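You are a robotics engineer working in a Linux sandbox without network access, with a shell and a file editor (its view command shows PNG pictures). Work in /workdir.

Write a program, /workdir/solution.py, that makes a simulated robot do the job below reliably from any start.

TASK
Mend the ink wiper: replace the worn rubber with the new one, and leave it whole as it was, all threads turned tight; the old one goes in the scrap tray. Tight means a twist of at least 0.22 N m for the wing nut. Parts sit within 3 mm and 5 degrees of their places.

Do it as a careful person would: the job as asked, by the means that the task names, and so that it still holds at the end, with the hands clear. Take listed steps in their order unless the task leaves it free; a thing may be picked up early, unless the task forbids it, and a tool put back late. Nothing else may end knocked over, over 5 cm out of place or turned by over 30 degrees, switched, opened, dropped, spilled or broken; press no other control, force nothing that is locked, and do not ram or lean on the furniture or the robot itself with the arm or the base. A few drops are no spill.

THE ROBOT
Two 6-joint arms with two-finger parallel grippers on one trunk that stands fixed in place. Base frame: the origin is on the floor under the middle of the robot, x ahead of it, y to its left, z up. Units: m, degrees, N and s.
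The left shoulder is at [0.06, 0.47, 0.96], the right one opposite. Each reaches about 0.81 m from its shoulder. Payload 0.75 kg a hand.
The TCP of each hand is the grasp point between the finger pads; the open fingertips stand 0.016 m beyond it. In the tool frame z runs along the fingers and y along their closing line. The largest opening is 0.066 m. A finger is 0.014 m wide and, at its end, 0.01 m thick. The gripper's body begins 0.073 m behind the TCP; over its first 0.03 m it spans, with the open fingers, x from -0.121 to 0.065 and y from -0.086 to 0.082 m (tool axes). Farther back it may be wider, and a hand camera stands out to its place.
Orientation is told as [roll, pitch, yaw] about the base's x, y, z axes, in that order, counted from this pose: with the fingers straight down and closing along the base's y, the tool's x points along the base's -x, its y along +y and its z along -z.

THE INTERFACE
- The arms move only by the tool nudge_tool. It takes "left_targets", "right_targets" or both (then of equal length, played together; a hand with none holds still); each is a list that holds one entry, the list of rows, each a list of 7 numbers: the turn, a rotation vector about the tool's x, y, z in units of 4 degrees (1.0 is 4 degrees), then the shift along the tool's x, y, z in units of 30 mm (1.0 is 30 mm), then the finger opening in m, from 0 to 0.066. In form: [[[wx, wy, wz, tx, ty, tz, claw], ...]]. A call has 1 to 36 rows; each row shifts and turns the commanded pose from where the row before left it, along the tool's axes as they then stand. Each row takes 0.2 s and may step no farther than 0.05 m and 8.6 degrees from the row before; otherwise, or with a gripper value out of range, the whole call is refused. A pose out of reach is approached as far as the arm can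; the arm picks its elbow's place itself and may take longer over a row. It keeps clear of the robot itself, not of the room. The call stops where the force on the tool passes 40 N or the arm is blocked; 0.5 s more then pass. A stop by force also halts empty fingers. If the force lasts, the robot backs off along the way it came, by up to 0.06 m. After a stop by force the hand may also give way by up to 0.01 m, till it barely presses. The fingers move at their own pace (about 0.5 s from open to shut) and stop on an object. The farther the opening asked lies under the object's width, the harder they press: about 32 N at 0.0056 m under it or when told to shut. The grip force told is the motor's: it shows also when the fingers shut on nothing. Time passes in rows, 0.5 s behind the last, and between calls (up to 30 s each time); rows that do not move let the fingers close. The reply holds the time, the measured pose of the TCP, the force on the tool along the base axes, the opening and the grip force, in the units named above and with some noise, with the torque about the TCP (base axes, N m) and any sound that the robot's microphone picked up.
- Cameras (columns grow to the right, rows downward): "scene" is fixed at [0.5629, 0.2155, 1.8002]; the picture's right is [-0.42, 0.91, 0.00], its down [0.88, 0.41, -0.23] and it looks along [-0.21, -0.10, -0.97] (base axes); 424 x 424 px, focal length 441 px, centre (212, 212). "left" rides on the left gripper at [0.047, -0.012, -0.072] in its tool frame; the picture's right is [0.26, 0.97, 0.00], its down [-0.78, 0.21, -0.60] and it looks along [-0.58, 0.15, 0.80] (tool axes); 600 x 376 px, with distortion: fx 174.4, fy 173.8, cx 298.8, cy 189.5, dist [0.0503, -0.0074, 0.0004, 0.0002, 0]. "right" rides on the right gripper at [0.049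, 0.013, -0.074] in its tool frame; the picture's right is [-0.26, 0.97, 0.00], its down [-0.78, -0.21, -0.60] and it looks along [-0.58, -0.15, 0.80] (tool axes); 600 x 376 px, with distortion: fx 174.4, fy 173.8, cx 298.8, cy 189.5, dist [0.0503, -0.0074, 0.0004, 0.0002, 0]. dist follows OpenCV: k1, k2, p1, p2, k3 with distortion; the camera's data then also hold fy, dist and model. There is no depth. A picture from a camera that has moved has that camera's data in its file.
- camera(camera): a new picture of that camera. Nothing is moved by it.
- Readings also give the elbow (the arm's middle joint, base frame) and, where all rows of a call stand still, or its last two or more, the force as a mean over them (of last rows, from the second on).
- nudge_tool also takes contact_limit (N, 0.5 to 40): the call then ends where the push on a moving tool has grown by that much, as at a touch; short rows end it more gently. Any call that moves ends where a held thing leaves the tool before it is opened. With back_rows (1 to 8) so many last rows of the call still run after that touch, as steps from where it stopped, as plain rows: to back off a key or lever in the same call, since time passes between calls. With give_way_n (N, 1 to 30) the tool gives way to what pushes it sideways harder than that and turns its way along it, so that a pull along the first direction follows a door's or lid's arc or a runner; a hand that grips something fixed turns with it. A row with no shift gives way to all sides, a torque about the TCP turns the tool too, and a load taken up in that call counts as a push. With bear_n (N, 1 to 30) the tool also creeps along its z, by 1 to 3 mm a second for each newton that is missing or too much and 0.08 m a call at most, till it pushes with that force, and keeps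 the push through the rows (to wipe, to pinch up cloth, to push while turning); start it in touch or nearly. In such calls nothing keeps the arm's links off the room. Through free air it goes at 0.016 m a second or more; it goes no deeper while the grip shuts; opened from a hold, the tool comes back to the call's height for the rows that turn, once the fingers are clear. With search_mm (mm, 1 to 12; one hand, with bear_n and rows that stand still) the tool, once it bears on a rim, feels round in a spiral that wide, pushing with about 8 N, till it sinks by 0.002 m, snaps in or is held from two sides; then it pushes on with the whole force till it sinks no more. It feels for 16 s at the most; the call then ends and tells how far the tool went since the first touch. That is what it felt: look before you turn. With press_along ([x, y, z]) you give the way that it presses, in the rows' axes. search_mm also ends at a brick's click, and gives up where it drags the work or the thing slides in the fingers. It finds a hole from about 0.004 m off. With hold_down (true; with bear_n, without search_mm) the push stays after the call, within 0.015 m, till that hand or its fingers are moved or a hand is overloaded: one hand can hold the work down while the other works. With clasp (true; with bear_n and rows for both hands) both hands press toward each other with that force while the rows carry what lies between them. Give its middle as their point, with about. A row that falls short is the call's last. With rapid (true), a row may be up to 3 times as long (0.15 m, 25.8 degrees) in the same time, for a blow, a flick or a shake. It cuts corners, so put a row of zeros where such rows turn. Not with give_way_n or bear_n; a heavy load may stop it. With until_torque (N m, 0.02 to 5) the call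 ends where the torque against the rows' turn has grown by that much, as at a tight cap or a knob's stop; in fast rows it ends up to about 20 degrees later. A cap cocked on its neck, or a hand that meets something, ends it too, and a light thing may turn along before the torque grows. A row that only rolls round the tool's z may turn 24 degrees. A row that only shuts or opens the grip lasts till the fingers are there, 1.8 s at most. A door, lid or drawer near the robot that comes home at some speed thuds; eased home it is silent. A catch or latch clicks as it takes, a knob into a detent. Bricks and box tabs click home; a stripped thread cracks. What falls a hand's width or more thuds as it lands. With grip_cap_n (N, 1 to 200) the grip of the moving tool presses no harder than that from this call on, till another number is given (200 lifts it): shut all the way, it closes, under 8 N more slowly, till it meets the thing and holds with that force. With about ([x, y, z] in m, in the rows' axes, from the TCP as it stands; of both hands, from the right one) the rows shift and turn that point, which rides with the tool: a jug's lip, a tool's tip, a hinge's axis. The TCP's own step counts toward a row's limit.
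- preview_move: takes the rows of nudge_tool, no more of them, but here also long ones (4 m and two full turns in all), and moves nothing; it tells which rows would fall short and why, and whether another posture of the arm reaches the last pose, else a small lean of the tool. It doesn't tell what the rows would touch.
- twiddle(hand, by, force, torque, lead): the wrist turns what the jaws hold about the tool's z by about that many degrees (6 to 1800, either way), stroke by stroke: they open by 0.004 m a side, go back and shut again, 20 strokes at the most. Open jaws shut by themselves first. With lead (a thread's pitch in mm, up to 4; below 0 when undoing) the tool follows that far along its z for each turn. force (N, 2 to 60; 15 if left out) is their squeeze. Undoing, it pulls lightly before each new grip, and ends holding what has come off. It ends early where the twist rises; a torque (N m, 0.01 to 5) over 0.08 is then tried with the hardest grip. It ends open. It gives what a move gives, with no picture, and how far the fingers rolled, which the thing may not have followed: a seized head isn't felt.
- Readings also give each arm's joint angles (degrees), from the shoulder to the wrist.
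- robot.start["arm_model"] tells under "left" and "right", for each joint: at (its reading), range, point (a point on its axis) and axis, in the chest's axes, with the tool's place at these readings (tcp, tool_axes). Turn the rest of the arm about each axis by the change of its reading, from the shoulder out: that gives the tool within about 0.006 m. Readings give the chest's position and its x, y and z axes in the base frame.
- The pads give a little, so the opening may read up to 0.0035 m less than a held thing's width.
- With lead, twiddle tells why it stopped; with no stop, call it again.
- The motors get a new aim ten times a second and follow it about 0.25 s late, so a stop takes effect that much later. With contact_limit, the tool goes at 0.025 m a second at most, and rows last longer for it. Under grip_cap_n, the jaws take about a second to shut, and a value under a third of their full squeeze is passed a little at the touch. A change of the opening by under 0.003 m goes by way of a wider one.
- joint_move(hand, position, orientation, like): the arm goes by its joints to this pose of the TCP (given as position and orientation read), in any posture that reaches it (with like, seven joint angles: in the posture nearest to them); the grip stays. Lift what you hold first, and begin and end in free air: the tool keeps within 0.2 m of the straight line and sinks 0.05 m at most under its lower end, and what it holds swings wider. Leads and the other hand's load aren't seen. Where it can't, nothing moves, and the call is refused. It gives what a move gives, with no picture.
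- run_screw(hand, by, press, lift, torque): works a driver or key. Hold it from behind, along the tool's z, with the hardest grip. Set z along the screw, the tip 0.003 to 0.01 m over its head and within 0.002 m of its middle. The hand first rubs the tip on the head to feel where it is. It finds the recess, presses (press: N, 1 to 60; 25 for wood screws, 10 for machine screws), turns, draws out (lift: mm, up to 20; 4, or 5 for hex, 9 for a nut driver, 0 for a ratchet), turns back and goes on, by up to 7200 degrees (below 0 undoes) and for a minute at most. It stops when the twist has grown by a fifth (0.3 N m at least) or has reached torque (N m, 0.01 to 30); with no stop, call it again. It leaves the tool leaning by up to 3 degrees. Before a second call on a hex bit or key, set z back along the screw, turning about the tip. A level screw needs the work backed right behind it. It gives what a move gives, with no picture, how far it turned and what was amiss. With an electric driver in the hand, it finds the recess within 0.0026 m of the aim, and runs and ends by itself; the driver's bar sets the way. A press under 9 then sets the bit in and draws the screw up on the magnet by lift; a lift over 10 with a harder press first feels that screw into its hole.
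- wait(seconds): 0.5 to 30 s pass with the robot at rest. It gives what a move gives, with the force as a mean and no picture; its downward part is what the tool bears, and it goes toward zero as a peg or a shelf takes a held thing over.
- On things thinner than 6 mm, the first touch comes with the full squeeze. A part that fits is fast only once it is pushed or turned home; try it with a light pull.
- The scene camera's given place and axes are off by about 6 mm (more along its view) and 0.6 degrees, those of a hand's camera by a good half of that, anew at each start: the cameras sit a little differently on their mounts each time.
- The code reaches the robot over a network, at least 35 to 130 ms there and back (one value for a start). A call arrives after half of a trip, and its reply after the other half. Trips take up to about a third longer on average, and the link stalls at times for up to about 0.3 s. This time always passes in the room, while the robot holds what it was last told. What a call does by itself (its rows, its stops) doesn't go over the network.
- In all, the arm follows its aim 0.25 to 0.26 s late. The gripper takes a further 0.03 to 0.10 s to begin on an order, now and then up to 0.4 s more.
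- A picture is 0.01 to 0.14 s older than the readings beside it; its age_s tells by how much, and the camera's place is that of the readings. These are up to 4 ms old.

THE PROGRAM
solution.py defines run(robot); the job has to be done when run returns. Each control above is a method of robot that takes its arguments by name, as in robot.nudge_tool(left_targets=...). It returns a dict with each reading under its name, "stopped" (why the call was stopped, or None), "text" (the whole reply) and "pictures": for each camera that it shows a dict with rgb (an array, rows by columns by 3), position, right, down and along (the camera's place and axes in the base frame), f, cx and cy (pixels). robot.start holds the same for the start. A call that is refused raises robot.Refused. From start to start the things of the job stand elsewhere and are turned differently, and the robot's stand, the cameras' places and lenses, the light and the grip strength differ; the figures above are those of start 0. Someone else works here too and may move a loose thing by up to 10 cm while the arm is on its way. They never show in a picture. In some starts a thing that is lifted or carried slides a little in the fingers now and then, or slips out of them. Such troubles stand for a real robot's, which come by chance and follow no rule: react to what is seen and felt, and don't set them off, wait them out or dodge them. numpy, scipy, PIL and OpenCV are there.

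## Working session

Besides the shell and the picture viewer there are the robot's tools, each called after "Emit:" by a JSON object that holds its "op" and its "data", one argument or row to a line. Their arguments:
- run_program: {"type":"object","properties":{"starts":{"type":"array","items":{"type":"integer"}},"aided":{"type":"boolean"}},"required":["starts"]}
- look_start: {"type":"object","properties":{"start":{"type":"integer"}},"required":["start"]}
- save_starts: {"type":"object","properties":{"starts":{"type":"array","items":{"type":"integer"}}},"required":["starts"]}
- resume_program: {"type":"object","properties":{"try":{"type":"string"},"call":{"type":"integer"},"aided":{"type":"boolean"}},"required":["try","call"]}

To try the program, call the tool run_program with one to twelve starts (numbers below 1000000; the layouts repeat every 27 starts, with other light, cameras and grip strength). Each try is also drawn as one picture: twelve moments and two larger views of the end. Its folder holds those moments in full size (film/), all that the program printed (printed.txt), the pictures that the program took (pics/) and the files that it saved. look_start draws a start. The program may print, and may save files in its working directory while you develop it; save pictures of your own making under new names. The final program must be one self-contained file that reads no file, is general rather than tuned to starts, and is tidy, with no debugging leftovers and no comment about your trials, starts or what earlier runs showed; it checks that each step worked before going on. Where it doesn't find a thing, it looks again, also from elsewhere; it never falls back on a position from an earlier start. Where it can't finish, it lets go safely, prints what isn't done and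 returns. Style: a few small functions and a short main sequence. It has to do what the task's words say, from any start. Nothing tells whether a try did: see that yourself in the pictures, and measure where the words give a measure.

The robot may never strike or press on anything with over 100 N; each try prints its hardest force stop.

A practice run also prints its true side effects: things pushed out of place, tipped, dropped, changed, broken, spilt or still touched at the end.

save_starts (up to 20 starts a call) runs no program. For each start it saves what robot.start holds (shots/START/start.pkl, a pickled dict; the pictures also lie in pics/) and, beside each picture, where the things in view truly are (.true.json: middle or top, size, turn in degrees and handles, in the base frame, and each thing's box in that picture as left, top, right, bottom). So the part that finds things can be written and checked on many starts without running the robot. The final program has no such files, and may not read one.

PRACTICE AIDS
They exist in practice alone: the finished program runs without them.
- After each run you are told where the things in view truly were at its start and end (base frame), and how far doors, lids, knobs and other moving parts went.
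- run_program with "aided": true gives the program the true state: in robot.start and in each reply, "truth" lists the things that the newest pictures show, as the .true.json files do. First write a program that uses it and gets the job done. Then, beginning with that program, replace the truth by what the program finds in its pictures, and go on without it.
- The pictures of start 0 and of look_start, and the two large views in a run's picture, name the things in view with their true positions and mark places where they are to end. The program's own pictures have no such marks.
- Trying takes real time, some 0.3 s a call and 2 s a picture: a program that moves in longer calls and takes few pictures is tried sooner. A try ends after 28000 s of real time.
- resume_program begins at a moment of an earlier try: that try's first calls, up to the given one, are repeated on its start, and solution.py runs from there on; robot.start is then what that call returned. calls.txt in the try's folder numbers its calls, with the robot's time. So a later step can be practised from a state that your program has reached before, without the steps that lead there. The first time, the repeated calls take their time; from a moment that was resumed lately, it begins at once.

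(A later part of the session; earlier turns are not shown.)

```bash
cd /workdir/dev; cat p2_vision.py
```

```text
# ---------------------------------------------------------------- the parts, as boxes
# Each has x along its length, y toward the handle's grip, and its origin underneath, between the studs.

Box = namedtuple('Box', 'low high stuff radius hole', defaults=(0.0, 0.0))
BENCH = 0.75
STUD, STUD_TOP = 0.055, 0.033
BED, THICK = 0.010, 0.008
SEATED, FREE, PITCH = 0.026, 0.032, 0.001  # a nut's height when tight and when off its thread
HANDLE = [Box((-.09, -.0135, 0), (.09, .031, BED), 'wood'),
          Box((-.09, .014, BED), (-.02, .031, .018), 'wood'),
          Box((.02, .014, BED), (.09, .031, .018), 'wood'),
          Box((-.09, .031, 0), (.09, .061, .028), 'wood', radius=.005),
          *(Box((x - .003, -.003, BED), (x + .003, .003, STUD_TOP), 'hidden') for x in (-STUD, STUD))]
WORN = [Box((-.09, -.0365, 0), (.09, .0135, THICK), 'worn')]
NEW = [Box((-.09, -.0365, 0), (.09, .0135, THICK), 'new', hole=.0035)]
BAR = [Box((-.09, -.013, 0), (.09, .013, THICK), 'steel', hole=.0035)]
NUT = [Box((-.016, -.016, 0), (.016, .016, .02), 'hidden')]
TRAY = [Box((-.115, -.055, 0), (.115, .055, .004), 'red'),
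        *(Box((-.115, y - .002, 0), (.115, y + .002, .03), 'red') for y in (-.053, .053)),
        *(Box((x - .002, -.055, 0), (x + .002, .055, .03), 'red') for x in (-.113, .113))]
BOARD = [Box((-.11, -.08, 0), (.11, .08, .008), 'bench'),
         *(Box((x - .0055, -.053, .008), (x + .0055, .053, .018), 'ridge') for x in (-.076, .076))]
RING = np.array([(np.cos(a), np.sin(a), 0) for a in np.arange(16) * np.pi / 8])
# Rough colour of the top and of the sides.
COLOURS = {'bench': [(115, 112, 108)] * 2, 'wood': [(220, 155, 100), (120, 80, 45)],
           'worn': [(245, 150, 55), (140, 70, 20)], 'new': [(80, 165, 105), (40, 95, 58)],
           'steel': [(235, 230, 228), (115, 100, 90)], 'red': [(200, 80, 75), (130, 40, 40)],
           'ridge': [(240, 200, 150), (140, 100, 60)], 'hidden': [(np.nan,) * 3] * 2}


def placed(boxes, x=0, y=0, z=0):
    return [b._replace(low=np.add(b.low, (x, y, z)), high=np.add(b.high, (x, y, z))) for b in boxes]


# ---------------------------------------------------------------- pictures


class View:
    """A picture with its lens, and with the camera's place in the base frame."""

    def __init__(self, picture):
        self.rgb = picture['rgb'].astype(np.float32)
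        self.focal = np.array([picture['f'], picture.get('fy', picture['f'])])
        self.centre = np.array([picture['cx'], picture['cy']])
        self.dist = np.array(picture.get('dist', np.zeros(5)), float)
        axes = np.array([picture['right'], picture['down'], picture['along']]).T
        self.pose = frame(Rotation.from_matrix(axes).as_matrix(), picture['position'])
        self.clear = np.ones(self.rgb.shape[:2], np.float32)

    def pixels(self, points):
        """Where points of the base frame show."""
        p = apply(inv(self.pose), points)
        x, y = (p[..., i] / np.maximum(p[..., 2], 1e-3) for i in (0, 1))
        k1, k2, p1, p2, k3 = self.dist
        r = np.minimum(x * x + y * y, 6)
        g = 1 + r * (k1 + r * (k2 + r * k3))
        bent = [x * g + 2 * p1 * x * y + p2 * (r + 2 * x * x), y * g + p1 * (r + 2 * y * y) + 2 * p2 * x * y]
        return np.stack(bent, -1) * self.focal + self.centre

    def rays(self, pixels):
        lens = np.array([[self.focal[0], 0, self.centre[0]], [0, self.focal[1], self.centre[1]], [0, 0, 1]])
        flat = cv2.undistortPointsIter(np.asarray(pixels, float).reshape(-1, 1, 2), lens, self.dist,
                                       None, None, (cv2.TERM_CRITERIA_COUNT, 12, 0)).reshape(-1, 2)
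        return unit(np.c_[flat, np.ones(len(flat))] @ self.pose[:3, :3].T)

    def on_plane(self, pixels, plane):
        """Where these pixels lie on the x-y plane of a frame, in that frame."""
        eye, rays = apply(inv(plane), self.pose[:3, 3]), self.rays(pixels) @ plane[:3, :3]
        return eye - rays * (eye[2] / rays[:, 2:])

    def shows(self, pixels):
        return sample(self.clear, pixels) > .99


def sample(image, pixels):
    if image.ndim == 3:
        return np.stack([sample(image[..., c], pixels) for c in range(image.shape[2])], -1)
    return map_coordinates(image, [pixels[..., 1], pixels[..., 0]], order=1)


def cast(bodies, eye, rays):
    """The distance at which each ray meets a box of these (boxes, pose) pairs, and the colour there."""
    far = np.full(len(rays), np.inf)
    colour = np.tile(np.array(COLOURS['bench'][0], float), (len(rays), 1))
    for boxes, pose in bodies:
        start, ways = apply(inv(pose), eye), rays @ pose[:3, :3] + 1e-12
        for box in boxes:
            a = (np.add(box.low, .3 * box.radius) - start) / ways
            b = (np.subtract(box.high, .3 * box.radius) - start) / ways
            entry = np.minimum(a, b)
            near = entry.max(1)
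            hit = (near > 0) & (near < np.maximum(a, b).min(1)) & (near < far)
            far[hit] = near[hit]
            colour[hit] = np.array(COLOURS[box.stuff], float)[(entry.argmax(1)[hit] != 2).astype(int)]
            x, y, _ = (start + ways * near[:, None]).T
            colour[hit & (np.hypot(np.abs(x) - STUD, y) < box.hole)] = 40
    return far, colour


def box_edges(box, eye, spacing):
    """Points along the edges of a box that face the eye, each with its edge's direction."""
    corners = np.array([np.add(box.low, box.radius), np.subtract(box.high, box.radius)])
    faces = np.array([eye < corners[0], eye > corners[1]])
    for x in (-STUD, STUD) if box.hole else ():
        yield np.c_[RING * box.hole + (x, 0, box.high[2]), np.roll(RING, 4, 0)]
    for axis in range(3):
        i, j = (axis + 1) % 3, (axis + 2) % 3
        along = np.arange(corners[0, axis] + .002, corners[1, axis] - .0015, spacing / (1 if axis == 0 else 2))
        for a, b in ((0, 0), (0, 1), (1, 0), (1, 1)):
            seen = int(faces[a, i]) + int(faces[b, j])
            if seen == 0 or (seen == 2 and box.radius) or not len(along):
                continue
            points, way, out = np.zeros((len(along), 3)), np.eye(3)[axis], np.zeros(3)
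            points[:, axis], points[:, i], points[:, j] = along, corners[a, i], corners[b, j]
            out[i], out[j] = 2 * a - 1, 2 * b - 1
            side = unit(np.cross(way, points[0] - eye))
            yield np.c_[points + box.radius * side * np.sign(side @ out), np.tile(way, (len(along), 1))]


def across(view, points, ways):
    """The pixels of edge points, and the direction across each edge in the picture."""
    pixels = view.pixels(points)
    run = unit(view.pixels(points + 1e-4 * ways) - pixels)
    return pixels, np.c_[run[:, 1], -run[:, 0]]


def expected_edges(view, boxes, pose, others):
    """The visible edge points of a body, the change of colour across each, and how far it stands alone."""
    eye, bodies = view.pose[:3, 3], [(boxes, pose), *others]
    found = np.vstack([e for box in boxes if box.stuff != 'hidden'
                       for e in box_edges(box, apply(inv(pose), eye), .003)])
    points = apply(pose, found[:, :3])
    pixels, normals = across(view, points, found[:, 3:] @ pose[:3, :3].T)
    free = cast(bodies, eye, unit(points - eye))[0] > np.linalg.norm(points - eye, axis=1) - .002
    free &= view.shows(pixels - 3 * normals) & view.shows(pixels + 3 * normals)
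    found, pixels, normals = found[free], pixels[free], normals[free]
    if not len(found):
        return found[:, :3], normals, np.zeros((0, 3)), np.zeros(0)
    a, b, c, d = (cast(bodies, eye, view.rays(pixels + k * normals))[1] for k in (-3, -1.2, 1.2, 3))
    keep = np.abs(c - b).sum(1) > 1
    alone = np.where(np.abs(a - b).sum(1) + np.abs(d - c).sum(1) < 1, 1, .4)
    return found[keep, :3], normals[keep], (c - b)[keep], alone[keep]


def snap(view, pixels, normals, change, reach):
    """The offset from each pixel to the likeliest step of the expected kind, and whether there is one."""
    probe = change - .8 * change.mean(1, keepdims=True)
    probe /= (probe * change).sum(1, keepdims=True)
    steps = np.arange(-reach - 2, reach + 2.01, .5)
    profile = (sample(view.rgb, pixels[:, None] + normals[:, None] * steps[:, None]) * probe[:, None]).sum(2)
    rise, steps = profile[:, 4:] - profile[:, :-4], steps[2:-2]
    peak = (rise[:, 1:-1] >= rise[:, :-2]) & (rise[:, 1:-1] > rise[:, 2:])
    score = np.where(peak, rise[:, 1:-1] * np.exp(-.5 * (steps[1:-1] / reach) ** 2), 0)
    n, k = np.arange(len(pixels)), score.argmax(1) + 1
    a, b, c = rise[n, k - 1], rise[n, k], rise[n, k + 1]
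    offset = steps[k] + .25 * (a - c) / np.minimum(a - 2 * b + c, -1e-9)
    return offset, (score.max(1) > .12) & view.shows(pixels + normals * offset[:, None])


def settle(misses, spread, weights, scale, x):
    """Robust least squares for a small twist x, kept near zero by its likely spread."""
    for _ in range(4):
        miss = misses(x)
        slope = np.stack([(misses(x + d) - miss) / 1e-6 for d in 1e-6 * np.eye(len(x))], 1)
        w = weights / (1 + (miss / scale) ** 2) ** 2 / max(scale, 1) ** 2
        normal = slope.T @ (slope * w[:, None]) + np.diag(1 / np.square(spread))
        x = x - np.linalg.solve(normal, slope.T @ (w * miss) + x / np.square(spread))
    return x, misses(x), np.sqrt(np.diag(np.linalg.inv(normal)))


Fit = namedtuple('Fit', 'pose share count doubt')


def fit_edges(view, boxes, guess, others=(), reaches=(8, 6, 4, 3, 2), spread=(.01, .1)):
    """Refine a body's pose by its edges; share tells how many of them were met."""
    x, spread = np.zeros(6), np.repeat(spread, 3) if len(spread) == 2 else spread
    for reach in reaches:
        points, normals, change, alone = expected_edges(view, boxes, guess @ twist(x), others)
        if len(points) < 12:
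            return Fit(guess, 0, 0, np.ones(6))
        pixels = view.pixels(apply(guess @ twist(x), points))
        offset, met = snap(view, pixels, normals, change, reach)
        pixels += normals * offset[:, None]
        x, miss, doubt = settle(lambda v: ((view.pixels(apply(guess @ twist(v), points)) - pixels) * normals).sum(1),
                                spread, met * alone, reach / 2.5, x)
    good = met & (np.abs(miss) < 1)
    return Fit(guess @ twist(x), (good * alone).sum() / alone.sum(), int(good.sum()), doubt)


def plan(view, plane, half, grain):
    """The picture as seen from straight above a plane (rows along its y), and where it is known."""
    x, y = np.meshgrid(*(np.arange(-h, h + grain / 2, grain) for h in np.broadcast_to(half, 2)))
    points = apply(plane, np.stack([x, y, 0 * x], -1))
    pixels = view.pixels(points)
    ahead = unit(points - view.pose[:3, 3]) @ view.pose[:3, 2] > .4
    return sample(view.rgb, pixels), view.shows(pixels) & ahead


def kinds(rgb, known, grain):
    """Masks of the colours that matter, judged against the grey of the bench."""
    level = rgb.mean(-1)
    dull = known & (np.ptp(rgb, axis=-1) < .3 * level) & (level > 30) & (level < 200)
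    grey = np.median(rgb[dull], 0) if dull.sum() > 30 else np.full(3, 110.)
    r, g, b = np.moveaxis(rgb * grey.mean() / grey, -1, 0)
    warm = (r - b > .2 * r + 8) & (g - b > .28 * (r - b)) & (r > .9 * g)
    ground = cv2.morphologyEx(r, cv2.MORPH_OPEN, np.ones((int(.011 / grain) * 2 + 1,) * 2))
    masks = {'ridge': (r > 1.2 * ground + 8) & (r > 1.05 * b) & (g > .72 * r) & (g < 1.05 * r),
             'wood': warm, 'worn': warm, 'new': g - np.maximum(r, .9 * b) > .14 * g + 4,
             'red': (r - b > .25 * r + 8) & ~warm & (r > 1.3 * g),
             'steel': (level > min(1.35 * grey.mean(), 225)) & (np.abs(r - b) < .2 * r + 8) & (g < 1.1 * r)}
    return {name: mask & known for name, mask in masks.items()}


def stencil(boxes, degrees, grain):
    """For each stuff, where a turned body shows it from above; 'rim' is a band around the body."""
    n = int(.125 / grain)
    x, y = np.meshgrid(*[np.arange(-n, n + 1) * grain] * 2)
    p = np.stack([x, y], -1) @ turn('z', degrees)[:2, :2]
    tops, rim = {}, np.zeros(x.shape, bool)
    for box in sorted(boxes, key=lambda b: b.high[2]):
        outside = np.maximum(box.low[:2] - p, p - box.high[:2]).max(-1)
        tops = {stuff: mask & (outside > 0) for stuff, mask in tops.items()}
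        tops[box.stuff] = tops.get(box.stuff, False) | (outside <= 0)
        rim |= outside < .01
    return tops, rim & ~np.any(list(tops.values()), 0)


def search(view, boxes, plane, reach, swing, grain=.002):
    """Slide and turn a body's outline over a plane to where the colours match; the pose and the match."""
    boxes = [b for b in boxes if b.stuff not in ('hidden', 'bench')]
    height = max(b.high[2] for b in boxes) - .002
    rgb, known = plan(view, plane @ shift(z=height), np.add(reach, int(.125 / grain) * grain), grain)
    masks, best = kinds(rgb, known, grain), (-1, None)
    coloured = np.any([masks[b.stuff] for b in boxes if b.stuff != 'steel'] or [masks['steel']], 0)
    for degrees in np.arange(-swing, swing + 1, 4.0):
        tops, rim = stencil(boxes, degrees, grain)
        layers = [(1. * masks[stuff] - (known & ~masks[stuff] & ~masks['new']), top) for stuff, top in tops.items()]
        layers.append((-1. * coloured, rim))
        score = sum(cv2.matchTemplate(a.astype(np.float32), b.astype(np.float32), cv2.TM_CCORR) for a, b in layers)
        row, column = np.unravel_index(score.argmax(), score.shape)
        x, y = (np.array([column, row]) - (np.array(score.shape[::-1]) - 1) / 2) * grain
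        match = score.max() / sum(top.sum() for top in tops.values())
        if match > best[0]:
            best = match, plane @ shift(x, y) @ turn('z', degrees)
    return best[1], best[0]




def right_way_round(view, pose):
    """Of the two ways that a rubber may lie in its outline, the one that has its holes on the dark spots."""
    level = cv2.GaussianBlur(view.rgb[..., 1], (0, 0), .7)
    patch = np.vstack([RING * r for r in (0, .002, .004, .006)])

    def darkness(way):
        around = [sample(level, view.pixels(apply(way, patch + (x, 0, THICK)))) + 1 for x in (-STUD, STUD)]
        return sum(1 - a.min() / np.median(a[-16:]) for a in around if a.min() > 1)

    return max(pose, pose @ shift(y=NEW[0].low[1] + NEW[0].high[1]) @ turn('z', 180), key=darkness)
```

```bash
cd /workdir/dev; cat p2b_fingers.py p2c_nut.py
```

```text
# ---------------------------------------------------------------- the fingers in the hand's own pictures
# Points of one finger in the tool frame, in mm, with y counted from its pad.

FINGER_EDGES = [((-.8, 0, 16), (6.8, 0, 16), (0, 0, 1), 8),  # from, to, outward, samples
                ((-2.8, .2, 13.7), (-22.4, 5.5, -41.5), (-1, 0, 0), 24),
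                ((8.4, 2.8, 13.8), (13.5, 13.9, -11.5), (1, 0, 0), 14)]
FINGER_HULLS = [[(-2.5, 0, 16.5), (8.5, 0, 16.5), (8.5, 2.5, 16.5), (14, 15, -11), (-23, 5, -42), (-23, 20, -42),
                 (15, 0, -30), (15, 20, -30)],
                [(x, y, z) for y in (14, 46) for x, z in ((5, -12), (14, -16), (18, -23), (19, -31), (-23, -45))],
                [(x, y, z) for y in (0, 46) for x, z in ((15, -30), (-23, -42), (-23, -75), (15, -58))]]


def both_fingers(points, width):
    points = np.asarray(points) / 1000 + (0, .508 * width - .0001, 0)
    return points, points * (1, -1, 1)


def finger_edges(view, width):
    """Outline points of the fingers, their pixels, and the outward directions there (view in the tool frame)."""
    line = np.vstack([np.linspace(a, b, n) for a, b, _, n in FINGER_EDGES])
    ways = np.vstack([np.tile(np.subtract(b, a), (n, 1)) for a, b, _, n in FINGER_EDGES])
    outward = np.vstack([np.tile(out, (n, 1)) for _, _, out, n in FINGER_EDGES * 2])
    points = np.vstack(both_fingers(line, width))
    pixels, normals = across(view, points, unit(np.vstack([ways, ways * (1, -1, 1)])))
    sense = np.sign(((view.pixels(points + 1e-4 * outward) - pixels) * normals).sum(1, keepdims=True))
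    return points, pixels, normals * sense


def find_mount(shots, told):
    """The camera's true pose on the hand, from (view, finger opening) pairs; and the share of edges met."""
    offsets = np.stack(np.meshgrid(*[np.arange(-.0135, .014, .0015)] * 3), -1).reshape(-1, 1, 3)
    score = 0
    for view, width in shots:
        view.pose = told
        points, _, normals = finger_edges(view, width)
        level, pixels = np.log(cv2.GaussianBlur(view.rgb.max(2), (0, 0), 1.5) + 20), view.pixels(points - offsets)
        score += np.minimum(sample(level, pixels + 3 * normals) - sample(level, pixels - 3 * normals), .5).sum(1)
    guess, x = shift(*offsets[score.argmax(), 0]) @ told, np.zeros(6)
    for reach in (5, 4, 3, 2, 2):
        marks, met = [], []
        for view, width in shots:
            view.pose = guess @ twist(x)
            points, pixels, normals = finger_edges(view, width)
            offset, seen = snap(view, pixels, normals, np.full((len(points), 3), 70.), reach)
            pixels += normals * offset[:, None]
            marks.append((view, points, pixels, normals))
            met.extend(seen & (sample(view.rgb, pixels - 2.5 * normals).max(1) < 120))
        x, miss, _ = settle(lambda v: np.concatenate([((w.pixels(apply(w.pose @ inv(guess @ twist(v)), p)) - q) * n).sum(1)
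                                                      for w, p, q, n in marks]),
                            np.repeat([.004, .006], 3), 4. * np.array(met), reach / 4, x)
    return guess @ twist(x), np.mean(np.array(met) & (np.abs(miss) < .7))


def mask_fingers(view, tool, width):
    for hull in FINGER_HULLS:
        for points in both_fingers(hull, width):
            cv2.fillConvexPoly(view.clear, cv2.convexHull(view.pixels(apply(tool, points)).round().astype(np.int32)), 0)
# ---------------------------------------------------------------- a wing nut, by its outline
# Its origin is under the hub, and its x runs along the wings.

WING = np.array([(r, y, z) for r, z in ((4, 4.5), (7, 8), (11, 20), (16, 18.7), (16, 12), (13.6, 7.7))
                 for y in (-1.5, 1.5)]) / 1000
NUT_HULLS = [np.vstack([RING * .0073 + (0, 0, z) for z in (.0016, .0092)]), WING, WING * (-1, 1, 1)]
NUT_HOLE = RING * .0024 + (0, 0, .008)


def grid(shape):
    return np.mgrid[:shape[0], :shape[1]][::-1].reshape(2, -1).T


def brass(view, pose, reach, others):
    """Around a place: the corner pixel, and +1 where brass shows, -1 where not, 0 where that cannot be told."""
    around = view.pixels(apply(pose, np.vstack([RING * (reach + .024) + (0, 0, z) for z in (-.004, .028)])))
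    low = np.clip(around.min(0), 0, np.subtract(view.clear.shape[::-1], 8)).astype(int)
    high = np.clip(around.max(0), low + 8, view.clear.shape[::-1]).astype(int)
    window = np.s_[low[1]:high[1], low[0]:high[0]]
    r, g, b = np.moveaxis(view.rgb[window], -1, 0)
    behind = cast(others, view.pose[:3, 3], view.rays(grid(r.shape) + low))[1]
    wood, orange = (cv2.dilate(1. * (behind[:, 0] > k * behind[:, 2]).reshape(r.shape), np.ones((5, 5))) for k in (1.5, 4))
    votes = np.clip((np.minimum(r, g) - b) / (.12 * g + 18) - 1 - wood, np.where(g > 245, -.3, -1), 1)
    return low, (votes * view.clear[window] * (1 - wood / 2) * (1 - orange)).astype(np.float32)


def nut_outline(view, pose, low, shape, zoom=1):
    image = np.zeros(shape, np.uint8)
    for hull, ink in (*((h, 1) for h in NUT_HULLS), (NUT_HOLE, 0)):
        corners = ((view.pixels(apply(pose, hull)) - low + .5) * zoom - .5) * 16
        cv2.fillConvexPoly(image, cv2.convexHull(corners.round().astype(np.int32)), ink, shift=4)
    return image


def fit_nut(view, guess, reach, swing, others, free=(0, 1, 5)):
    """Slide and turn a nut on its plane, then trim the free parts of its pose; share tells how well it matches."""
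    low, votes = brass(view, guess, reach, others)
    spots = np.vstack([view.on_plane(grid(votes.shape) + low, guess), np.zeros(3)])
    spots = spots[np.hypot(*spots[:, :2].T) <= reach]
    pixels, (top, start) = view.pixels(apply(guess, spots)) - low, (-np.inf, guess)
    for degrees in np.arange(-swing, swing + 1, 10):
        outline = nut_outline(view, guess @ turn('z', degrees), view.pixels(guess[:3, 3]) - 60, (121, 121))
        score = sample(cv2.filter2D(votes, -1, outline.astype(np.float32), borderType=cv2.BORDER_CONSTANT), pixels)
        if score.max() > top:
            top, start = score.max(), guess @ shift(*spots[score.argmax()]) @ turn('z', degrees)
    fine = cv2.resize(votes, None, fx=4, fy=4)

    def overlap(v):
        return (fine * nut_outline(view, start @ twist(v), low, fine.shape, 4)).sum() / 16

    x, steps = np.zeros(6), np.diag([.001] * 3 + [.08] * 3)[list(free)]
    top = overlap(x)
    for size in (2, 2, 1, 1, 1, .5, .5, .25, .25, .12, .12):
        for step in np.vstack([steps, -steps]) * size:
            if (value := overlap(x + step)) > top:
                top, x = value, x + step
    area = nut_outline(view, start @ twist(x), view.pixels(start[:3, 3]) - 60, (484, 484), 4).sum() / 16
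    return Fit(start @ twist(x), top / max(area, 1), top, None)
```

```bash
cd /workdir/dev; cat p3_arm.py
```

```text
# ---------------------------------------------------------------- the arms

OPEN = .066
JOINTS = [0, 1, 3, 4, 5, 6]
NIMBLE = [0, 4, 5]  # the joints with little play: base, wrist pitch and roll
PLAY = np.radians([.08, .75, .4, .1, .2, .1])  # how far a command must lead each joint before it moves
STIFFNESS = np.array([43, 265, 227, 10, 37, 10])  # N m per radian
WRIST, TIP = .2, .016  # from the wrist to the TCP, and on to the fingertips
SPAN, REACH = .606, .59  # from the shoulder to the wrist: stretched out, and as far as is used
ROLL = 166
CRUISE = BENCH + .085


class Arm:
    """One arm with its camera: kinematics, latest readings, and moves that take up the play of the joints."""

    def __init__(self, robot, side):
        self.robot, self.side = robot, side
        model = robot.start['arm_model'][side]
        chest = frame(np.transpose(robot.start['chest axes']), robot.start['chest position'])
        axes = unit(np.array(model['axis'])[JOINTS] @ chest[:3, :3].T)
        self.signs = np.where([1, 0, 0, 0, 0, 1], np.sign(axes[:, 2]), 1)  # base and roll count anticlockwise
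        self.axes, self.zero = axes * self.signs[:, None], np.radians(model['at'])[JOINTS] * self.signs
        self.points = apply(chest, np.array(model['point'])[JOINTS])
        self.shoulder = self.points[1]
        self.tool = chest @ frame(Rotation.from_matrix(np.transpose(model['tool_axes'])).as_matrix(), model['tcp'])
        self.skew, self.offset = np.eye(3), np.zeros(3)  # from the pose as read to the true one
        self.opening, self.load, self.held, self.anchored = OPEN, 0, None, False
        self.note(robot.start)
        self.command = self.q
        self.mount = inv(self.pose) @ View(robot.start['pictures'][side]).pose

    def forward(self, q):
        """The tool's pose as read at these joint angles, and its Jacobian."""
        T, lines = np.eye(4), []
        for point, axis, change in zip(self.points, self.axes, q - self.zero):
            lines.append((apply(T, point), T[:3, :3] @ axis))
            T = T @ shift(*point) @ twist(np.r_[0, 0, 0, axis * change]) @ shift(*-point)
        T = T @ self.tool
        points, axes = np.swapaxes(lines, 0, 1)
        return T, np.c_[np.cross(axes, T[:3, 3] - points), axes].T

    def solve(self, pose, q):
        """The joint angles for a true pose, found from q on."""
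        read = frame(self.skew.T @ pose[:3, :3], pose[:3, 3] - self.offset)
        for _ in range(40):
            T, jacobian = self.forward(q)
            miss = np.r_[read[:3, 3] - T[:3, 3], rotvec(read @ inv(T))]
            if np.abs(miss).max() < 1e-5:
                return q
            step = np.linalg.solve(jacobian.T @ jacobian + 1e-6 * np.eye(6), jacobian.T @ miss)
            q = q + step * min(1, .3 / np.abs(step).max())
        raise Trouble(f'the {self.side} arm cannot reach {pose[:3, 3].round(2)}')

    def wrist(self, poses):
        """From the shoulder to the wrist, for true poses of the tool."""
        return poses[..., :3, 3] - self.offset - WRIST * poses[..., :3, 2] @ self.skew - self.shoulder

    def roll_for(self, poses):
        """About what the last joint reads at these poses; at 0 the camera is on the shoulder's side."""
        wrist, ahead = self.wrist(poses), -poses[..., :3, 0] @ self.skew
        return wrap(np.degrees(np.arctan2(ahead[..., 1], ahead[..., 0]) - np.arctan2(wrist[..., 1], wrist[..., 0])))

    def rolled(self, pose, roll):
        return pose @ turn('z', self.roll_for(pose) - roll)

    def effort(self, poses):
        """0 at poses where the arm works with ease, more near its limits, and infinite where it should not go."""
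        wrist = self.wrist(poses) + (0, 0, .03)
        length = np.linalg.norm(wrist, axis=-1)
        dip = np.arccos(np.minimum(length / SPAN, 1)) - np.arcsin(wrist[..., 2] / length)
        straight = (unit(wrist[..., :2]) * poses[..., :2, 2]).sum(-1) * np.cos(dip) - poses[..., 2, 2] * np.sin(dip)
        roll = np.abs(self.roll_for(poses)) + np.degrees(np.arccos(np.minimum(-poses[..., 2, 2], 1))) / 2
        return np.where((length < REACH) & (straight < .94) & (roll < ROLL),
                        np.maximum(length - .56, 0) * 40 + np.maximum(roll - 130, 0) / 60, np.inf)

    def toward(self, pose, height):
        """The pose at this height over another, drawn toward the shoulder as far as the reach asks."""
        pose = shift(z=height - pose[2, 3]) @ pose
        wrist = self.wrist(pose)
        excess = np.linalg.norm(wrist[:2]) - np.sqrt((REACH + .006) ** 2 - wrist[2] ** 2)
        return shift(*-unit(wrist[:2]) * max(excess, 0)) @ pose

    @property
    def aside(self):
        return shift(.26, .52 * np.sign(self.shoulder[1]), 1.02) @ turn('z', 20 * np.sign(self.shoulder[1])) @ DOWN

    @property
    def pose(self):
        return frame(self.skew @ self.read[:3, :3], self.read[:3, 3] + self.offset)

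    @property
    def roll(self):
        return np.degrees(self.q[5])

    def anchor(self, seen, known):
        """Correct the readings so that a thing seen at one pose comes to lie at the other."""
        true = known @ inv(seen) @ self.pose
        self.skew, self.offset = true[:3, :3] @ self.read[:3, :3].T, true[:3, 3] - self.read[:3, 3]

    def strain(self, force):
        """By how much the joints give under this downward force on the tool."""
        return self.forward(self.q)[1][2] * force / STIFFNESS

    def note(self, reply):
        self.reply, side = reply, self.side
        self.read = shift(*reply[side + '_position']) @ turn('xyz', reply[side + '_orientation']) @ DOWN
        self.width = reply[side + '_width']
        self.q = self.solve(self.pose, np.radians(reply[side + '_joint angles'])[JOINTS] * self.signs)

    def send(self, commands, opening=None, **options):
        """Play a chain of joint commands, one row each; tell whether a torque limit ended it."""
        self.opening = self.opening if opening is None else opening
        aims = [self.forward(q)[0] for q in [self.command, *commands]]
        steps = [inv(a) @ b for a, b in zip(aims, aims[1:])]
        rows = [[*(np.degrees(rotvec(s)) / 4).tolist(), *(s[:3, 3] / .03).tolist(), float(self.opening)] for s in steps]
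        for first in range(0, len(rows), 36):
            self.note(self.robot.nudge_tool(**{self.side + '_targets': [rows[first:first + 36]]}, **options))
            self.command = commands[first:first + 36][-1]
            if stopped := self.reply['stopped']:
                self.command = self.q
                if 'until_torque' not in options:
                    raise Trouble(f'the {self.side} arm was stopped: {stopped}')
                return True
        return False

    def go(self, target, opening=None, pace=.03):
        """Move in a straight line, rolling the wrist the way that its range allows."""
        first, sag = self.pose, self.strain(self.load)
        roll = self.roll + wrap(self.roll_for(first) - self.roll) - self.roll_for(target)
        last = target @ turn('z', -roll)
        count = int(max(gap(first, last) / pace, angle(first, last) / 6, (angle(first, last) + abs(roll)) / 7.5)) + 1
        q, lead, commands = self.q, np.clip(self.command - self.q - sag, -PLAY, PLAY), []
        for part in np.arange(1, count + 1) / count:
            before, q = q, self.solve(blend(first, last, part) @ turn('z', part * roll), q)
            q[5] = np.clip(q[5], -3, 3)
            lead = np.clip(lead + 4 * (q - before), -PLAY, PLAY)
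            commands.append(q + lead + sag)
        self.send([(self.command + commands[0]) / 2, *commands, commands[-1]], opening)
        # Any lead beyond the play is the arm's own sag: count it out from here on.
        self.command = self.q + sag + np.clip(self.command - self.q - sag, -PLAY, PLAY)

    def travel(self, target, opening=None):
        """Go to a pose by way of a height that clears everything on the bench."""
        if gap(self.pose, shift(*target[:2, 3], self.pose[2, 3])) > .01 or angle(self.pose, target) > 10:
            if self.pose[2, 3] < CRUISE - .008:
                self.go(self.toward(self.pose, CRUISE), pace=.02)
            if target[2, 3] < CRUISE - .008:
                self.go(self.toward(target, CRUISE), opening)
        self.go(target, opening)

    def miss(self, target):
        """How far the tool is off a pose, in x, y and heading."""
        return np.r_[target[:2, 3] - self.pose[:2, 3], rotvec(target @ inv(self.pose))[2]]

    def steer(self, target, rise=0):
        """One small step: the stiff joints make the rise, and the nimble ones bring the tool over the target."""
        jacobian, sag = self.forward(self.q)[1], self.strain(self.load)
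        step = np.linalg.solve(jacobian, [0, 0, rise, 0, 0, 0])
        step[NIMBLE] += np.linalg.solve(jacobian[np.ix_([0, 1, 5], NIMBLE)], self.miss(target))
        way = np.where(step < 0, -1, 1)
        lead = (self.command - self.q - sag) * way
        lead[NIMBLE] = np.clip(lead, -2 * PLAY, 2 * PLAY)[NIMBLE]
        lead = np.maximum(lead, np.minimum(lead + 5 * np.abs(step), PLAY))
        command = self.q + step + lead * way + sag
        count = int(np.abs(command - self.command).max() / .07) + 1
        self.send([self.command + (command - self.command) * (k + 1) / count for k in range(count)])

    def centre(self, target):
        for _ in range(4):
            if (np.abs(self.miss(target)) < (.0003, .0003, .004)).all():
                break
            self.steer(target)

    def creep(self, target, pace=.003):
        """Rise or sink to a pose in small steps; tell whether the tool came down on something before it."""
        way, push = np.sign(target[2, 3] - self.pose[2, 3]), 0
        while (left := (target[2, 3] - self.pose[2, 3]) * way) > .0007:
            before, step = self.pose[2, 3], np.clip(left, .0015, pace)
            self.steer(target, step * way)
            push = max(0, push + step - 1.5 * (self.pose[2, 3] - before) * way)
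            if way < 0 and push > .0045:
                return True
            if push > .02:
                raise Trouble(f'something holds the {self.side} hand down')
        return False

    def bearing(self, force):
        """The command that presses down with this force from where the tool stands, or lets it rest."""
        give = self.strain(force)
        return self.q - give - np.sign(give) * PLAY * (0, 1, 1, 0, 0, 0) + self.strain(self.load)

    def press(self, force):
        self.send([self.bearing(force)] * (2 if force else 1))

    def grip(self, opening):
        """Take all push off the tool, then shut or open the fingers."""
        self.load, self.held = 0, None
        self.press(0)
        self.send([self.command], opening)

    def spin(self, roll, opening, pace=22, **options):
        """Set the fingers, then roll the last joint to this angle; tell whether a torque limit ended that."""
        rolls = np.linspace(self.command[5], np.radians(roll), int(abs(roll - self.roll) / (pace - 1)) + 2)
        return self.send([np.r_[self.command[:5], r] for r in rolls], opening, **options)

    def look(self):
        view = View(self.robot.camera(camera=self.side)['pictures'][self.side])
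        view.pose = self.pose @ self.mount
        mask_fingers(view, self.pose, self.width)
        return view

    def calibrate(self):
        """Find where the camera sits, by the fingers at three openings; tell whether they were seen well."""
        shots = []
        for opening in (.025, .045, OPEN):
            self.send([self.command] * 2, opening)
            shots.append((self.look(), self.width))
            shots[-1][0].clear[:] = 1
        mount, share = find_mount(shots, self.mount)
        if share > .6:
            self.mount = mount
        return share > .6
```

```bash
cd /workdir/dev; cat p4_bench.py p5_plan.py
```

```text
# ---------------------------------------------------------------- grips

Grip = namedtuple('Grip', 'pose width cost')  # the pose is the tool's, in the frame of what it holds
SLACK = .012  # how much wider than a thing the fingers open round it


def strip_grip(box, along, lean, flip, cant, rise):
    """A grip across a strip: so far toward the camera's side, leaning that way, and canted sideways."""
    (_, near, bottom), (_, far, _) = box[:2]
    height = .0015 + rise + .005 * abs(np.sin(np.radians(lean))) - (far - near) / 2 * abs(np.sin(np.radians(cant)))
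    pose = shift(0, (near + far) / 2, bottom + height) @ turn('z', flip) @ shift(x=-along) @ turn('yx', (-lean, cant))
    cost = 20 * abs(along - .01) + abs(lean) / 25 + abs(cant) / 4 + 200 * rise
    return Grip(pose @ DOWN @ shift(-.003, 0, -TIP), far - near, cost)


def strip_grips(box, places=(.01, -.005, .025, -.02, .04, -.035, .055, -.05)):
    """The grips on a strip, the two plain ones first; each with its canted forms."""
    return [[strip_grip(box, *basic, *form) for form in product((0, 7, -7, 14, -14), (0, .003))]
            for basic in product(places, (0, 10, 20, 28, -12), (0, 180))]


NUT_GRIPS = [[Grip(shift(z=.015) @ turn('z', flip) @ turn('y', -lean) @ shift(z=.007) @ DOWN, .033, lean / 25)]
             for lean in (0, 14, 28) for flip in (90, -90)]
HANDLE_GRIPS = sum(strip_grips(HANDLE[3]._replace(low=(-.09, .031, BED + .001)), (.01, -.005)), [])
CLAMPED_GRIPS = sum(strip_grips(placed(BAR, z=BED + THICK)[0], (.01, -.005)), [])


def hand_points(opening):
    """Points on the underside of the hand, in the tool frame."""
    rows = (((-2, 8), (0, 2), 16), ((-6, 10), (0, 6), 7), ((-12, 13), (0, 14), -11),
            ((0, 11), (22, 34, 46), -13), ((18, -20), (16, 46), -24))
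    finger = [(x, y, z) for xs, ys, z in rows for x in xs for y in ys]
    return np.vstack([*both_fingers(finger, opening), list(product((-.121, .065), (-.086, .086), [-.073]))])


# ---------------------------------------------------------------- the bench: what lies where, and where there is room

MAP, MAP_HALF, MAP_GRAIN = shift(.5, 0, BENCH), (.32, .6), .002


def footprint(boxes, margin=0):
    """Points all over the ground that a body covers."""
    low, high = np.min([b.low for b in boxes], 0) - margin, np.max([b.high for b in boxes], 0) + margin
    return np.array(list(product(*(np.linspace(a, b, int((b - a) / .01) + 2) for a, b in zip(low[:2], high[:2])), [0])))


def spread(poses, points):
    """The same points in each of many poses."""
    return points @ np.swapaxes(poses[..., :3, :3], -1, -2) + poses[..., None, :3, 3]


def cells(points):
    return np.round((points[..., :2] - MAP[:2, 3] + MAP_HALF) / MAP_GRAIN).astype(np.int32)


def under(image, points):
    """What a map holds under these points."""
    column, row = np.moveaxis(np.clip(cells(points), 0, np.subtract(image.shape[::-1], 1)), -1, 0)
    return image[row, column]


def relief(bodies, margin):
    """A map of the heights of these bodies, each widened by a margin."""
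    image = np.full([int(2 * h / MAP_GRAIN + 1.5) for h in MAP_HALF[::-1]], BENCH)
    tops = [apply(pose, list(product((x0 - margin, x1 + margin), (y0 - margin, y1 + margin), [z1])))
            for boxes, pose in bodies for (x0, y0, _), (x1, y1, z1), *_ in boxes]
    for top in sorted(tops, key=lambda corners: corners[:, 2].max()):
        cv2.fillConvexPoly(image, cv2.convexHull(cells(top)), top[:, 2].max())
    return image


class Part:
    """A thing on the bench; one with a seat belongs there on the handle."""

    def __init__(self, name, boxes, weight=0, seat=None, mounted=False):
        self.name, self.boxes, self.weight, self.seat, self.mounted = name, boxes, weight, seat, mounted
        self.grips = [] if seat is None else NUT_GRIPS if boxes is NUT else strip_grips(boxes[0])
        self.pose = None


class Bench:
    """All that is known of the things on the bench."""

    def __init__(self):
        self.wiper = Part('wiper', HANDLE, 4)
        self.worn = Part('worn rubber', WORN, .8, shift(z=BED), True)
        self.new = Part('new rubber', NEW, .8, shift(z=BED))
        self.bar = Part('clamp bar', BAR, 1, shift(z=BED + THICK), True)
        self.nuts = [Part('wing nut', NUT, 0, shift(x, 0, SEATED), True) for x in (-STUD, STUD)]
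        self.tray, self.board = Part('scrap tray', TRAY), Part('spares board', BOARD)
        self.parts = [self.wiper, self.tray, self.new, self.board, self.worn, self.bar, *self.nuts]
        self.clutter, self.edge = None, np.inf

    def shape(self, part, *but):
        """A thing's boxes; the wiper's are those of the handle with all that is on it."""
        on_it = [p for p in self.parts if p.mounted and part is self.wiper and p not in but]
        return part.boxes + [box for p in on_it for box in placed(p.boxes, *p.seat[:3, 3])]

    def place(self, part):
        return self.wiper.pose @ part.seat if part.mounted else part.pose

    def bodies(self, *but):
        return [(self.shape(p, *but), p.pose) for p in self.parts if not (p.pose is None or p.mounted or p in but)]

    def seek(self, view, part, reach, swing, grain=.002):
        """Where a part shows best in a picture, near its last known pose if it has one; and how well."""
        plane = shift(.45, 0, BENCH + .012 * (part is self.new))
        if part.pose is not None:
            plane = flat(part.pose, part.pose[2, 3])
        if part.boxes is NUT:
            return fit_nut(view, plane, reach, min(swing, 90), self.bodies(part))[:2]
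        pose, match = search(view, self.shape(part), plane, reach, swing, grain)
        return right_way_round(view, pose) if part is self.new else pose, match

    def update(self, view, parts):
        """Bring these things' poses up to date from a picture of the whole bench."""
        for part in parts:
            still = 0 if part.pose is None else self.seek(view, part, .016, 4)[1]
            if still < (.25 if part is self.board or part.boxes is NUT else .6):
                pose, match = self.seek(view, part, (.24, .5) if part.pose is None else .15, 180, .004)
                if match > max(still + .2, .15 if part is self.board else .35):
                    part.pose = pose
                    part.pose = self.seek(view, part, .008, 4)[0]

    def chart(self, view):
        """Mark what is neither bare bench nor a known thing, and how far forward the bench surely goes."""
        rgb, known = plan(view, MAP, MAP_HALF, MAP_GRAIN)
        level = rgb.mean(-1)
        tint = rgb / (level[..., None] + 30)
        odd = np.ptp(tint - np.median(tint[known], 0), axis=-1) > .2
        odd |= level < .6 * cv2.medianBlur(np.clip(level, 0, 255).astype(np.uint8), 41)
        self.clutter = ~known | ((cv2.blur(1. * odd, (5, 5)) > .35) & (relief(self.bodies(), .02) == BENCH))
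        self.edge = min(self.edge, *(apply(p.pose, footprint(p.boxes))[:, 0].min()
                                     for p in (self.wiper, self.tray, self.board) if p.pose is not None))

    def rests(self, part, poses, margin):
        """Those of these poses at which a part lies level and clear on the bench or the board, set down there."""
        ground = relief(self.bodies(part), 0)
        ground[self.clutter | (relief(self.bodies(part, self.board), 0) > BENCH)] = np.nan
        base = spread(poses, footprint(part.boxes))[..., 0]
        poses = poses[(base.min(1) > self.edge - .01) & (base.mean(1) > self.edge + .025)]
        heights = under(ground, spread(poses, footprint(self.shape(part), margin)))
        poses[:, 2, 3] = heights[:, 0]
        return poses[(np.ptp(heights, axis=1) == 0) & (heights[:, 0] < BENCH + .01)]

    def spots(self, part):
        """Free poses for a part all over the bench."""
        places = np.array([shift(x, y) for x in np.arange(self.edge, .68, .015) for y in np.arange(-.45, .55, .015)])
        middle = shift(*-footprint(part.boxes).mean(0))
        turns = range(0, 180, 45) if part.boxes is NUT else range(0, 360, 15)
        return np.vstack([self.rests(part, places @ turn('z', a) @ middle, .012) for a in turns])

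    def hindrances(self, part, at_wiper):
        """The heights that the hand must keep over while it holds a part, on the wiper or elsewhere."""
        others = relief(self.bodies(part, self.wiper), .005) - .004
        wiper = [(self.shape(self.wiper, part), self.wiper.pose)]
        return np.maximum(others, relief(wiper, .001) - .004 + .003 * (relief(wiper, .001) > BENCH) if at_wiper
                          else relief(wiper, .006) - .004)
# ---------------------------------------------------------------- choosing arms, grips and places

Leg = namedtuple('Leg', 'arm grip goal last')


def holds(arms, poses, grips, heights):
    """What each hold costs, by pose and by (arm, grip); infinite where the hand cannot be."""
    table = np.full((len(poses), len(arms), len(grips)), np.inf)
    for g, grip in enumerate(grips):
        tools = np.reshape(poses, (-1, 4, 4)) @ grip.pose
        efforts = np.transpose([arm.effort(tools) for arm in arms])
        rows = np.flatnonzero(np.isfinite(efforts).any(1))
        points = spread(tools[rows], hand_points(grip.width + SLACK))
        rows = rows[(points[..., 2] > under(heights, points)).all(1)]
        table[rows, :, g] = efforts[rows] + grip.cost / 2
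    return table.reshape(len(poses), len(arms) * len(grips))


def takes(bench, arms, part):
    """For each arm with each grip, what taking a part costs, and the grip's best form; it is canted only toward level."""
    here, forms = bench.place(part), sum(part.grips, [])
    costs = holds(arms, [here], forms, bench.hindrances(part, part.mounted)).reshape(len(arms), -1)
    costs[:, [abs((here @ form.pose)[2, 1]) > abs(here[2, 1]) + .02 for form in forms]] = np.inf
    costs = costs.reshape(len(arms) * len(part.grips), -1)
    return costs.min(1), [(arm, grips[k]) for (arm, grips), k in zip(product(arms, part.grips), costs.argmin(1))]


def next_leg(bench, arms, part, goals, park=False, held=None):
    """The first leg of a part's cheapest way to a goal, by free spots where the grip or the hand must change.

    With park, that leg ends on a spot out of the way; with held, it begins in that arm's present grip.
    """
    grips, spots, for_wiper = [forms[0] for forms in part.grips], bench.spots(part), part is not bench.worn
    ends = holds(arms, goals, grips, bench.hindrances(part, for_wiper)) + .02 * np.arange(len(goals))[:, None]
    if for_wiper:
        ends[:, np.arange(ends.shape[1]) % len(grips) > 1] = np.inf
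    between = holds(arms, spots, grips, bench.hindrances(part, False))
    detour = 2 + 2 * np.linalg.norm(spots[:, :3, 3] - bench.wiper.pose[:3, 3], axis=1) + 40 * (spots[:, 2, 3] - BENCH)
    to_go = ends.min(0)
    for _ in range(3):
        onward = (between + to_go).min(1, initial=np.inf) + detour
        to_go = np.minimum(to_go, (between + onward[:, None]).min(0, initial=np.inf))
    onward = (between + to_go).min(1, initial=np.inf) + detour
    if park:
        ends, onward = ends + np.inf, onward + 6 * np.maximum(.22 - np.abs(spots[:, 1, 3]), 0)
    first, options = takes(bench, arms, part)
    if held:
        options = list(product(arms, grips))
        first = [0 if arm is held and angle(grip.pose, inv(held.hold)) < 15 and gap(grip.pose, inv(held.hold)) < .02
                 else np.inf for arm, grip in options]
    total = np.vstack([ends, between + onward[:, None]]) + first
    place, option = np.unravel_index(total.argmin(), total.shape)
    if not np.isfinite(total.min()):
        raise Trouble(f'there is no way to move the {part.name}')
    return Leg(*options[option], [*goals, *spots][place], place < len(goals))


def nut_effort(arm, wipers):
    """The arm's effort at the farther nut of a wiper, for these poses of it."""
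    studs = np.array([wipers @ shift(x, 0, .03) for x in (-STUD, STUD)])
    studs[..., :3, :3] = (turn('z', -45 * np.sign(arm.shoulder[1])) @ DOWN)[:3, :3]
    return arm.effort(studs).max(0)


def wiper_leg(bench, arms, home=None):
    """A short move of the wiper to where one arm works on it with ease, or else toward its home."""
    wiper, steps = bench.wiper, np.arange(-.12, .121, .01)
    around = wiper.pose if home is None else home
    goals = np.array([shift(x, y) @ around @ turn('z', a) for x, y, a in product(steps, steps, range(-48, 49, 8))])
    goals = bench.rests(wiper, goals, .008)
    goals = goals[goals[:, 2, 3] == BENCH]
    grips = HANDLE_GRIPS + (CLAMPED_GRIPS if all(nut.mounted for nut in bench.nuts) else [])
    first = holds(arms, [wiper.pose], grips, bench.hindrances(wiper, True))[0]
    grips = [grips[g] for g in np.argsort(first.reshape(len(arms), -1), axis=1)[:, :8].ravel()]
    total = holds(arms, [wiper.pose], grips, bench.hindrances(wiper, True))
    total = total + holds(arms, goals, grips, relief(bench.bodies(wiper), .005) - .004)
    total += np.array([[gap(goal, around) + angle(goal, around) / 900] for goal in goals]) * (25 if home is None else 200)
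    if home is None:
        total += 3 * np.repeat(np.transpose([nut_effort(arm, goals) for arm in arms]), len(grips), 1)
    if not np.isfinite(total).any():
        raise Trouble('there is no way to move the wiper')
    place, option = np.unravel_index(total.argmin(), total.shape)
    return Leg(*list(product(arms, grips))[option], goals[place], True)


def tray_goals(tray):
    shifts = sorted(product((0, .012, -.012), (0, .007, -.007), (0, 6, -6), (0, 180)), key=np.count_nonzero)
    return [tray @ shift(x, y, .008) @ turn('z', a + b) @ shift(*-footprint(WORN).mean(0)) for x, y, a, b in shifts]
```

```bash
cd /workdir/dev; cat an22.py dbg.py e_common.py e13.py; ls ../runs ../shots | head -80
```

```text
exec(open('dbg.py').read())
import time
LAY=pickle.load(open('lay.pkl','rb')); ims=[]
def tpose(t,dy=0,dz=0,a=0): return shift(*t['centre'][:2],BENCH)@turn('z',t['yaw']+a)@shift(y=dy)
class R: pass
def gs(g): return f'{g.cost:.1f}'
for s in map(int,sys.argv[1:]) if sys.argv[1:] else range(27):
    r=R(); r.start=pickle.load(open(f'../shots/{s}/start.pkl','rb')); arms=[Arm(r,k) for k in ('left','right')]
    f=glob.glob(f'../runs/015_start{s}/survey.pkl')
    v=View(pickle.load(open(f[0],'rb'))[0]['pictures']['scene']) if f else View(r.start['pictures']['scene'])
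    b=Bench(); L=LAY[s]; t=time.time()
    b.wiper.pose=tpose(L['clamp bar']); b.tray.pose=tpose(L['scrap tray'],a=90); b.board.pose=tpose(L['spares board']); b.new.pose=shift(z=L['new rubber']['centre'][2]-.754+.003*(L['new rubber']['tilt']>0))@tpose(L['new rubber'],dy=.0115)
    b.chart(v); rgb,_=plan(v,MAP,MAP_HALF,MAP_GRAIN); im=np.clip(rgb[:,:,::-1],0,255).astype(np.uint8).copy(); im[b.clutter]=im[b.clutter]//2+np.array([120,0,0],np.uint8)
    def draw(p,c): cv2.drawContours(im,cv2.findContours((relief([(b.shape(p),p.pose)],0)>BENCH).astype(np.uint8),1,1)[0],-1,c,2)
    out=[]
    try:
        if min(nut_effort(a,b.wiper.pose) for a in arms)>.8:
            leg=wiper_leg(b,arms); out.append(f'slide {leg.arm.side[0]} {gap(leg.goal,b.wiper.pose)*1000:.0f}mm {angle(leg.goal,b.wiper.pose):.0f}d g{gs(leg.grip)} e{nut_effort(leg.arm,leg.goal):.1f}'); b.wiper.pose=leg.goal
        draw(b.wiper,(0,255,255))
        for p in (*b.nuts,b.bar):
            leg=next_leg(b,arms,p,[b.place(p)],park=True); p.pose=leg.goal; p.mounted=False; draw(p,(255,255,255)); out[-1:]=[(out or [''])[-1]+f' {leg.arm.side[0]}{gs(leg.grip)}']
        for p,goals in ((b.worn,tray_goals(b.tray.pose)),(b.new,[b.wiper.pose@b.new.seat])):
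            for k in range(5):
                leg=next_leg(b,arms,p,goals); p.pose=leg.goal; p.mounted=False; out.append(f'{p.name[:3]} {leg.arm.side[0]}{gs(leg.grip)}')
                if leg.last: break
                draw(p,(0,128,255) if p is b.worn else (0,255,0))
    except Trouble as e: out.append('!! '+str(e))
    print(s,' | '.join(out),round(time.time()-t,1),flush=True)
    x=int((b.edge-.18)/.002); cv2.line(im,(x,0),(x,600),(0,255,0)); im=cv2.resize(im[::-1],None,fx=.5,fy=.5,interpolation=cv2.INTER_AREA); cv2.putText(im,str(s),(3,15),0,.5,(0,255,255)); ims.append(im)
sheet(ims,9)
import pickle,sys,glob,json
for f in ('p1_base.py','p2_vision.py','p2b_fingers.py','p2c_nut.py','p3_arm.py','p4_bench.py','p5_plan.py'): exec(open('/workdir/dev/'+f).read())
np.set_printoptions(suppress=True,linewidth=200,precision=2)
def toolpose(rep,h): return shift(*rep[h+'_position'])@turn('xyz',rep[h+'_orientation'])@DOWN
def overlay(view,bodies,sc=3,im=None,crop=True,pad=25):
    if im is None: im=cv2.resize(np.clip(view.rgb[:,:,::-1],0,255).astype(np.uint8),None,fx=sc,fy=sc,interpolation=cv2.INTER_CUBIC)
    al=[]
    for k,(boxes,pose) in enumerate(bodies):
        P,n,ch,alone=expected_edges(view,boxes,pose,[b for j,b in enumerate(bodies) if j!=k])
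        if not len(P): continue
        uv=view.pixels(apply(pose,P)); off,met=snap(view,uv,n,ch,2); al.append(uv)
        for q,m,o in zip(uv,met,off):
            cv2.circle(im,tuple(np.round(((q+.5)*sc-.5)*16).astype(int)),20,(255,0,0) if m and abs(o)<1 else (0,0,255) if m else (255,0,255),-1,cv2.LINE_AA,4)
    if crop and al:
        al=np.vstack(al); lo=np.maximum(al.min(0)-pad,0)*sc; hi=(al.max(0)+pad)*sc
        im=im[int(lo[1]):int(hi[1]),int(lo[0]):int(hi[0])]
    return im
def sheet(ims,cols,out='/workdir/dev/a.png',size=None):
    if size: ims=[cv2.resize(i,None,fx=min(size/i.shape[0],size/i.shape[1]),fy=min(size/i.shape[0],size/i.shape[1]),interpolation=cv2.INTER_AREA) for i in ims]
    H=max(i.shape[0] for i in ims);W=max(i.shape[1] for i in ims)
    ims=[cv2.copyMakeBorder(i,0,H-i.shape[0],0,W-i.shape[1],0) for i in ims]
    while len(ims)%cols: ims.append(ims[0]*0)
    cv2.imwrite(out,np.vstack([np.hstack(ims[i:i+cols]) for i in range(0,len(ims),cols)]))
def six(T): return np.r_[T[:3,3]*1000,np.degrees(rotvec(T))]
def load(path):
    d=json.load(open(path[:-4]+'.json')); d['rgb']=cv2.imread(path)[:,:,::-1]; return View(d)
import pickle
np.set_printoptions(suppress=True,linewidth=200,precision=2)
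def six(T): return np.r_[T[:3,3]*1000,np.degrees(rotvec(T))]
def thing(rep,name): return [t for t in rep.get('truth',[]) if t['name']==name]
def truth(a):
    r=a.robot.camera(camera='scene')
    print('   truth',*[f"{t['name'].split()[-1]} {np.round(np.array(t['centre'])*1000).astype(int)} y{t.get('yaw')} t{t.get('tilt')};" for t in r['truth'] if t['name'] in('wiper handle','wing nut','clamp bar','worn rubber','new rubber')])
def say(a,tag,ref=None):
    print(f'{tag:10s} t{a.reply["t"]:.0f}',six(a.pose) [:3] if ref is None else six(inv(ref)@a.pose),'F',a.force,'T',a.reply[a.side+'_torque'],'w',round(a.width*1000,1),a.reply[a.side+'_gripper_force'],a.reply['stopped'] or '',*[l for l in a.reply['text'].split('\n') if 'sound' in l or 'heard' in l])
WHOLE=HANDLE+placed(WORN,z=BED)+placed(BAR,z=BED+THICK)
NUTBOX=[Box((-.017,-.008,0),(.017,.008,.019),'hidden')]
FULL=WHOLE+placed(NUTBOX,STUD,0,.026)+placed(NUTBOX,-STUD,0,.026)
def level(a,W):
    r=np.cross(W[:3,2],(0,0,1)); R=Rotation.from_rotvec(r).as_matrix(); a.skew=R@a.skew
    c=a.pose[:3,3]; return shift(*c)@frame(R)@shift(*-c)@W
def refit(a,W,boxes=FULL,reaches=(8,6,4,3,2,2)):
    v=a.look(); f=fit_edges(v,boxes,W,reaches=reaches); print('   fit',six(inv(W)@f.pose),round(f.share,2),f.count); return f.pose

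LOG=open('log.txt','w'); _print=print
def print(*a): _print(*a,file=LOG,flush=True)
def tr(a,names=('wiper handle','wing nut')):
    return ' '.join(f"{t['name'].split()[-1]}{np.round(np.array(t['centre'])*1000).astype(int)}y{t.get('yaw'):.0f}t{t.get('tilt')}" for t in a.reply.get('truth',[]) if t['name'] in names)
def rolls(q,a,b):
    n=int(abs(b-a)/23)+1
    return [np.r_[q[:5],np.radians(a+(b-a)*(i+1)/n)] for i in range(n)]
def run(robot):
    arms=[Arm(robot,s) for s in ('left','right')]
    for a in arms: a.go(shift(.26,np.sign(a.shoulder[1])*.52,1.02)@turn('z',np.sign(a.shoulder[1])*20)@DOWN,pace=.045)
    r=robot.camera(camera='scene')
    hands=[robot.camera(camera=a.side) for a in arms]
    pickle.dump((r,hands,arms[1].reply),open('survey.pkl','wb'))
../runs:
003_start0
004_start0
005_start0
006_start10
007_start1
007_start14
007_start16
007_start3
007_start4
008_start0
008_start1
008_start3
009_start14
010_start3
011_start3
012_start3
013_start1
013_start10
013_start14
013_start3
014_start1
014_start14
014_start3
015_start1
015_start12
015_start14
015_start20
015_start24
015_start8

../shots:
0
1
10
11
12
13
14
15
16
17
18
19
2
20
21
22
23
24
25
26
3
4
5
6
7
8
9
```

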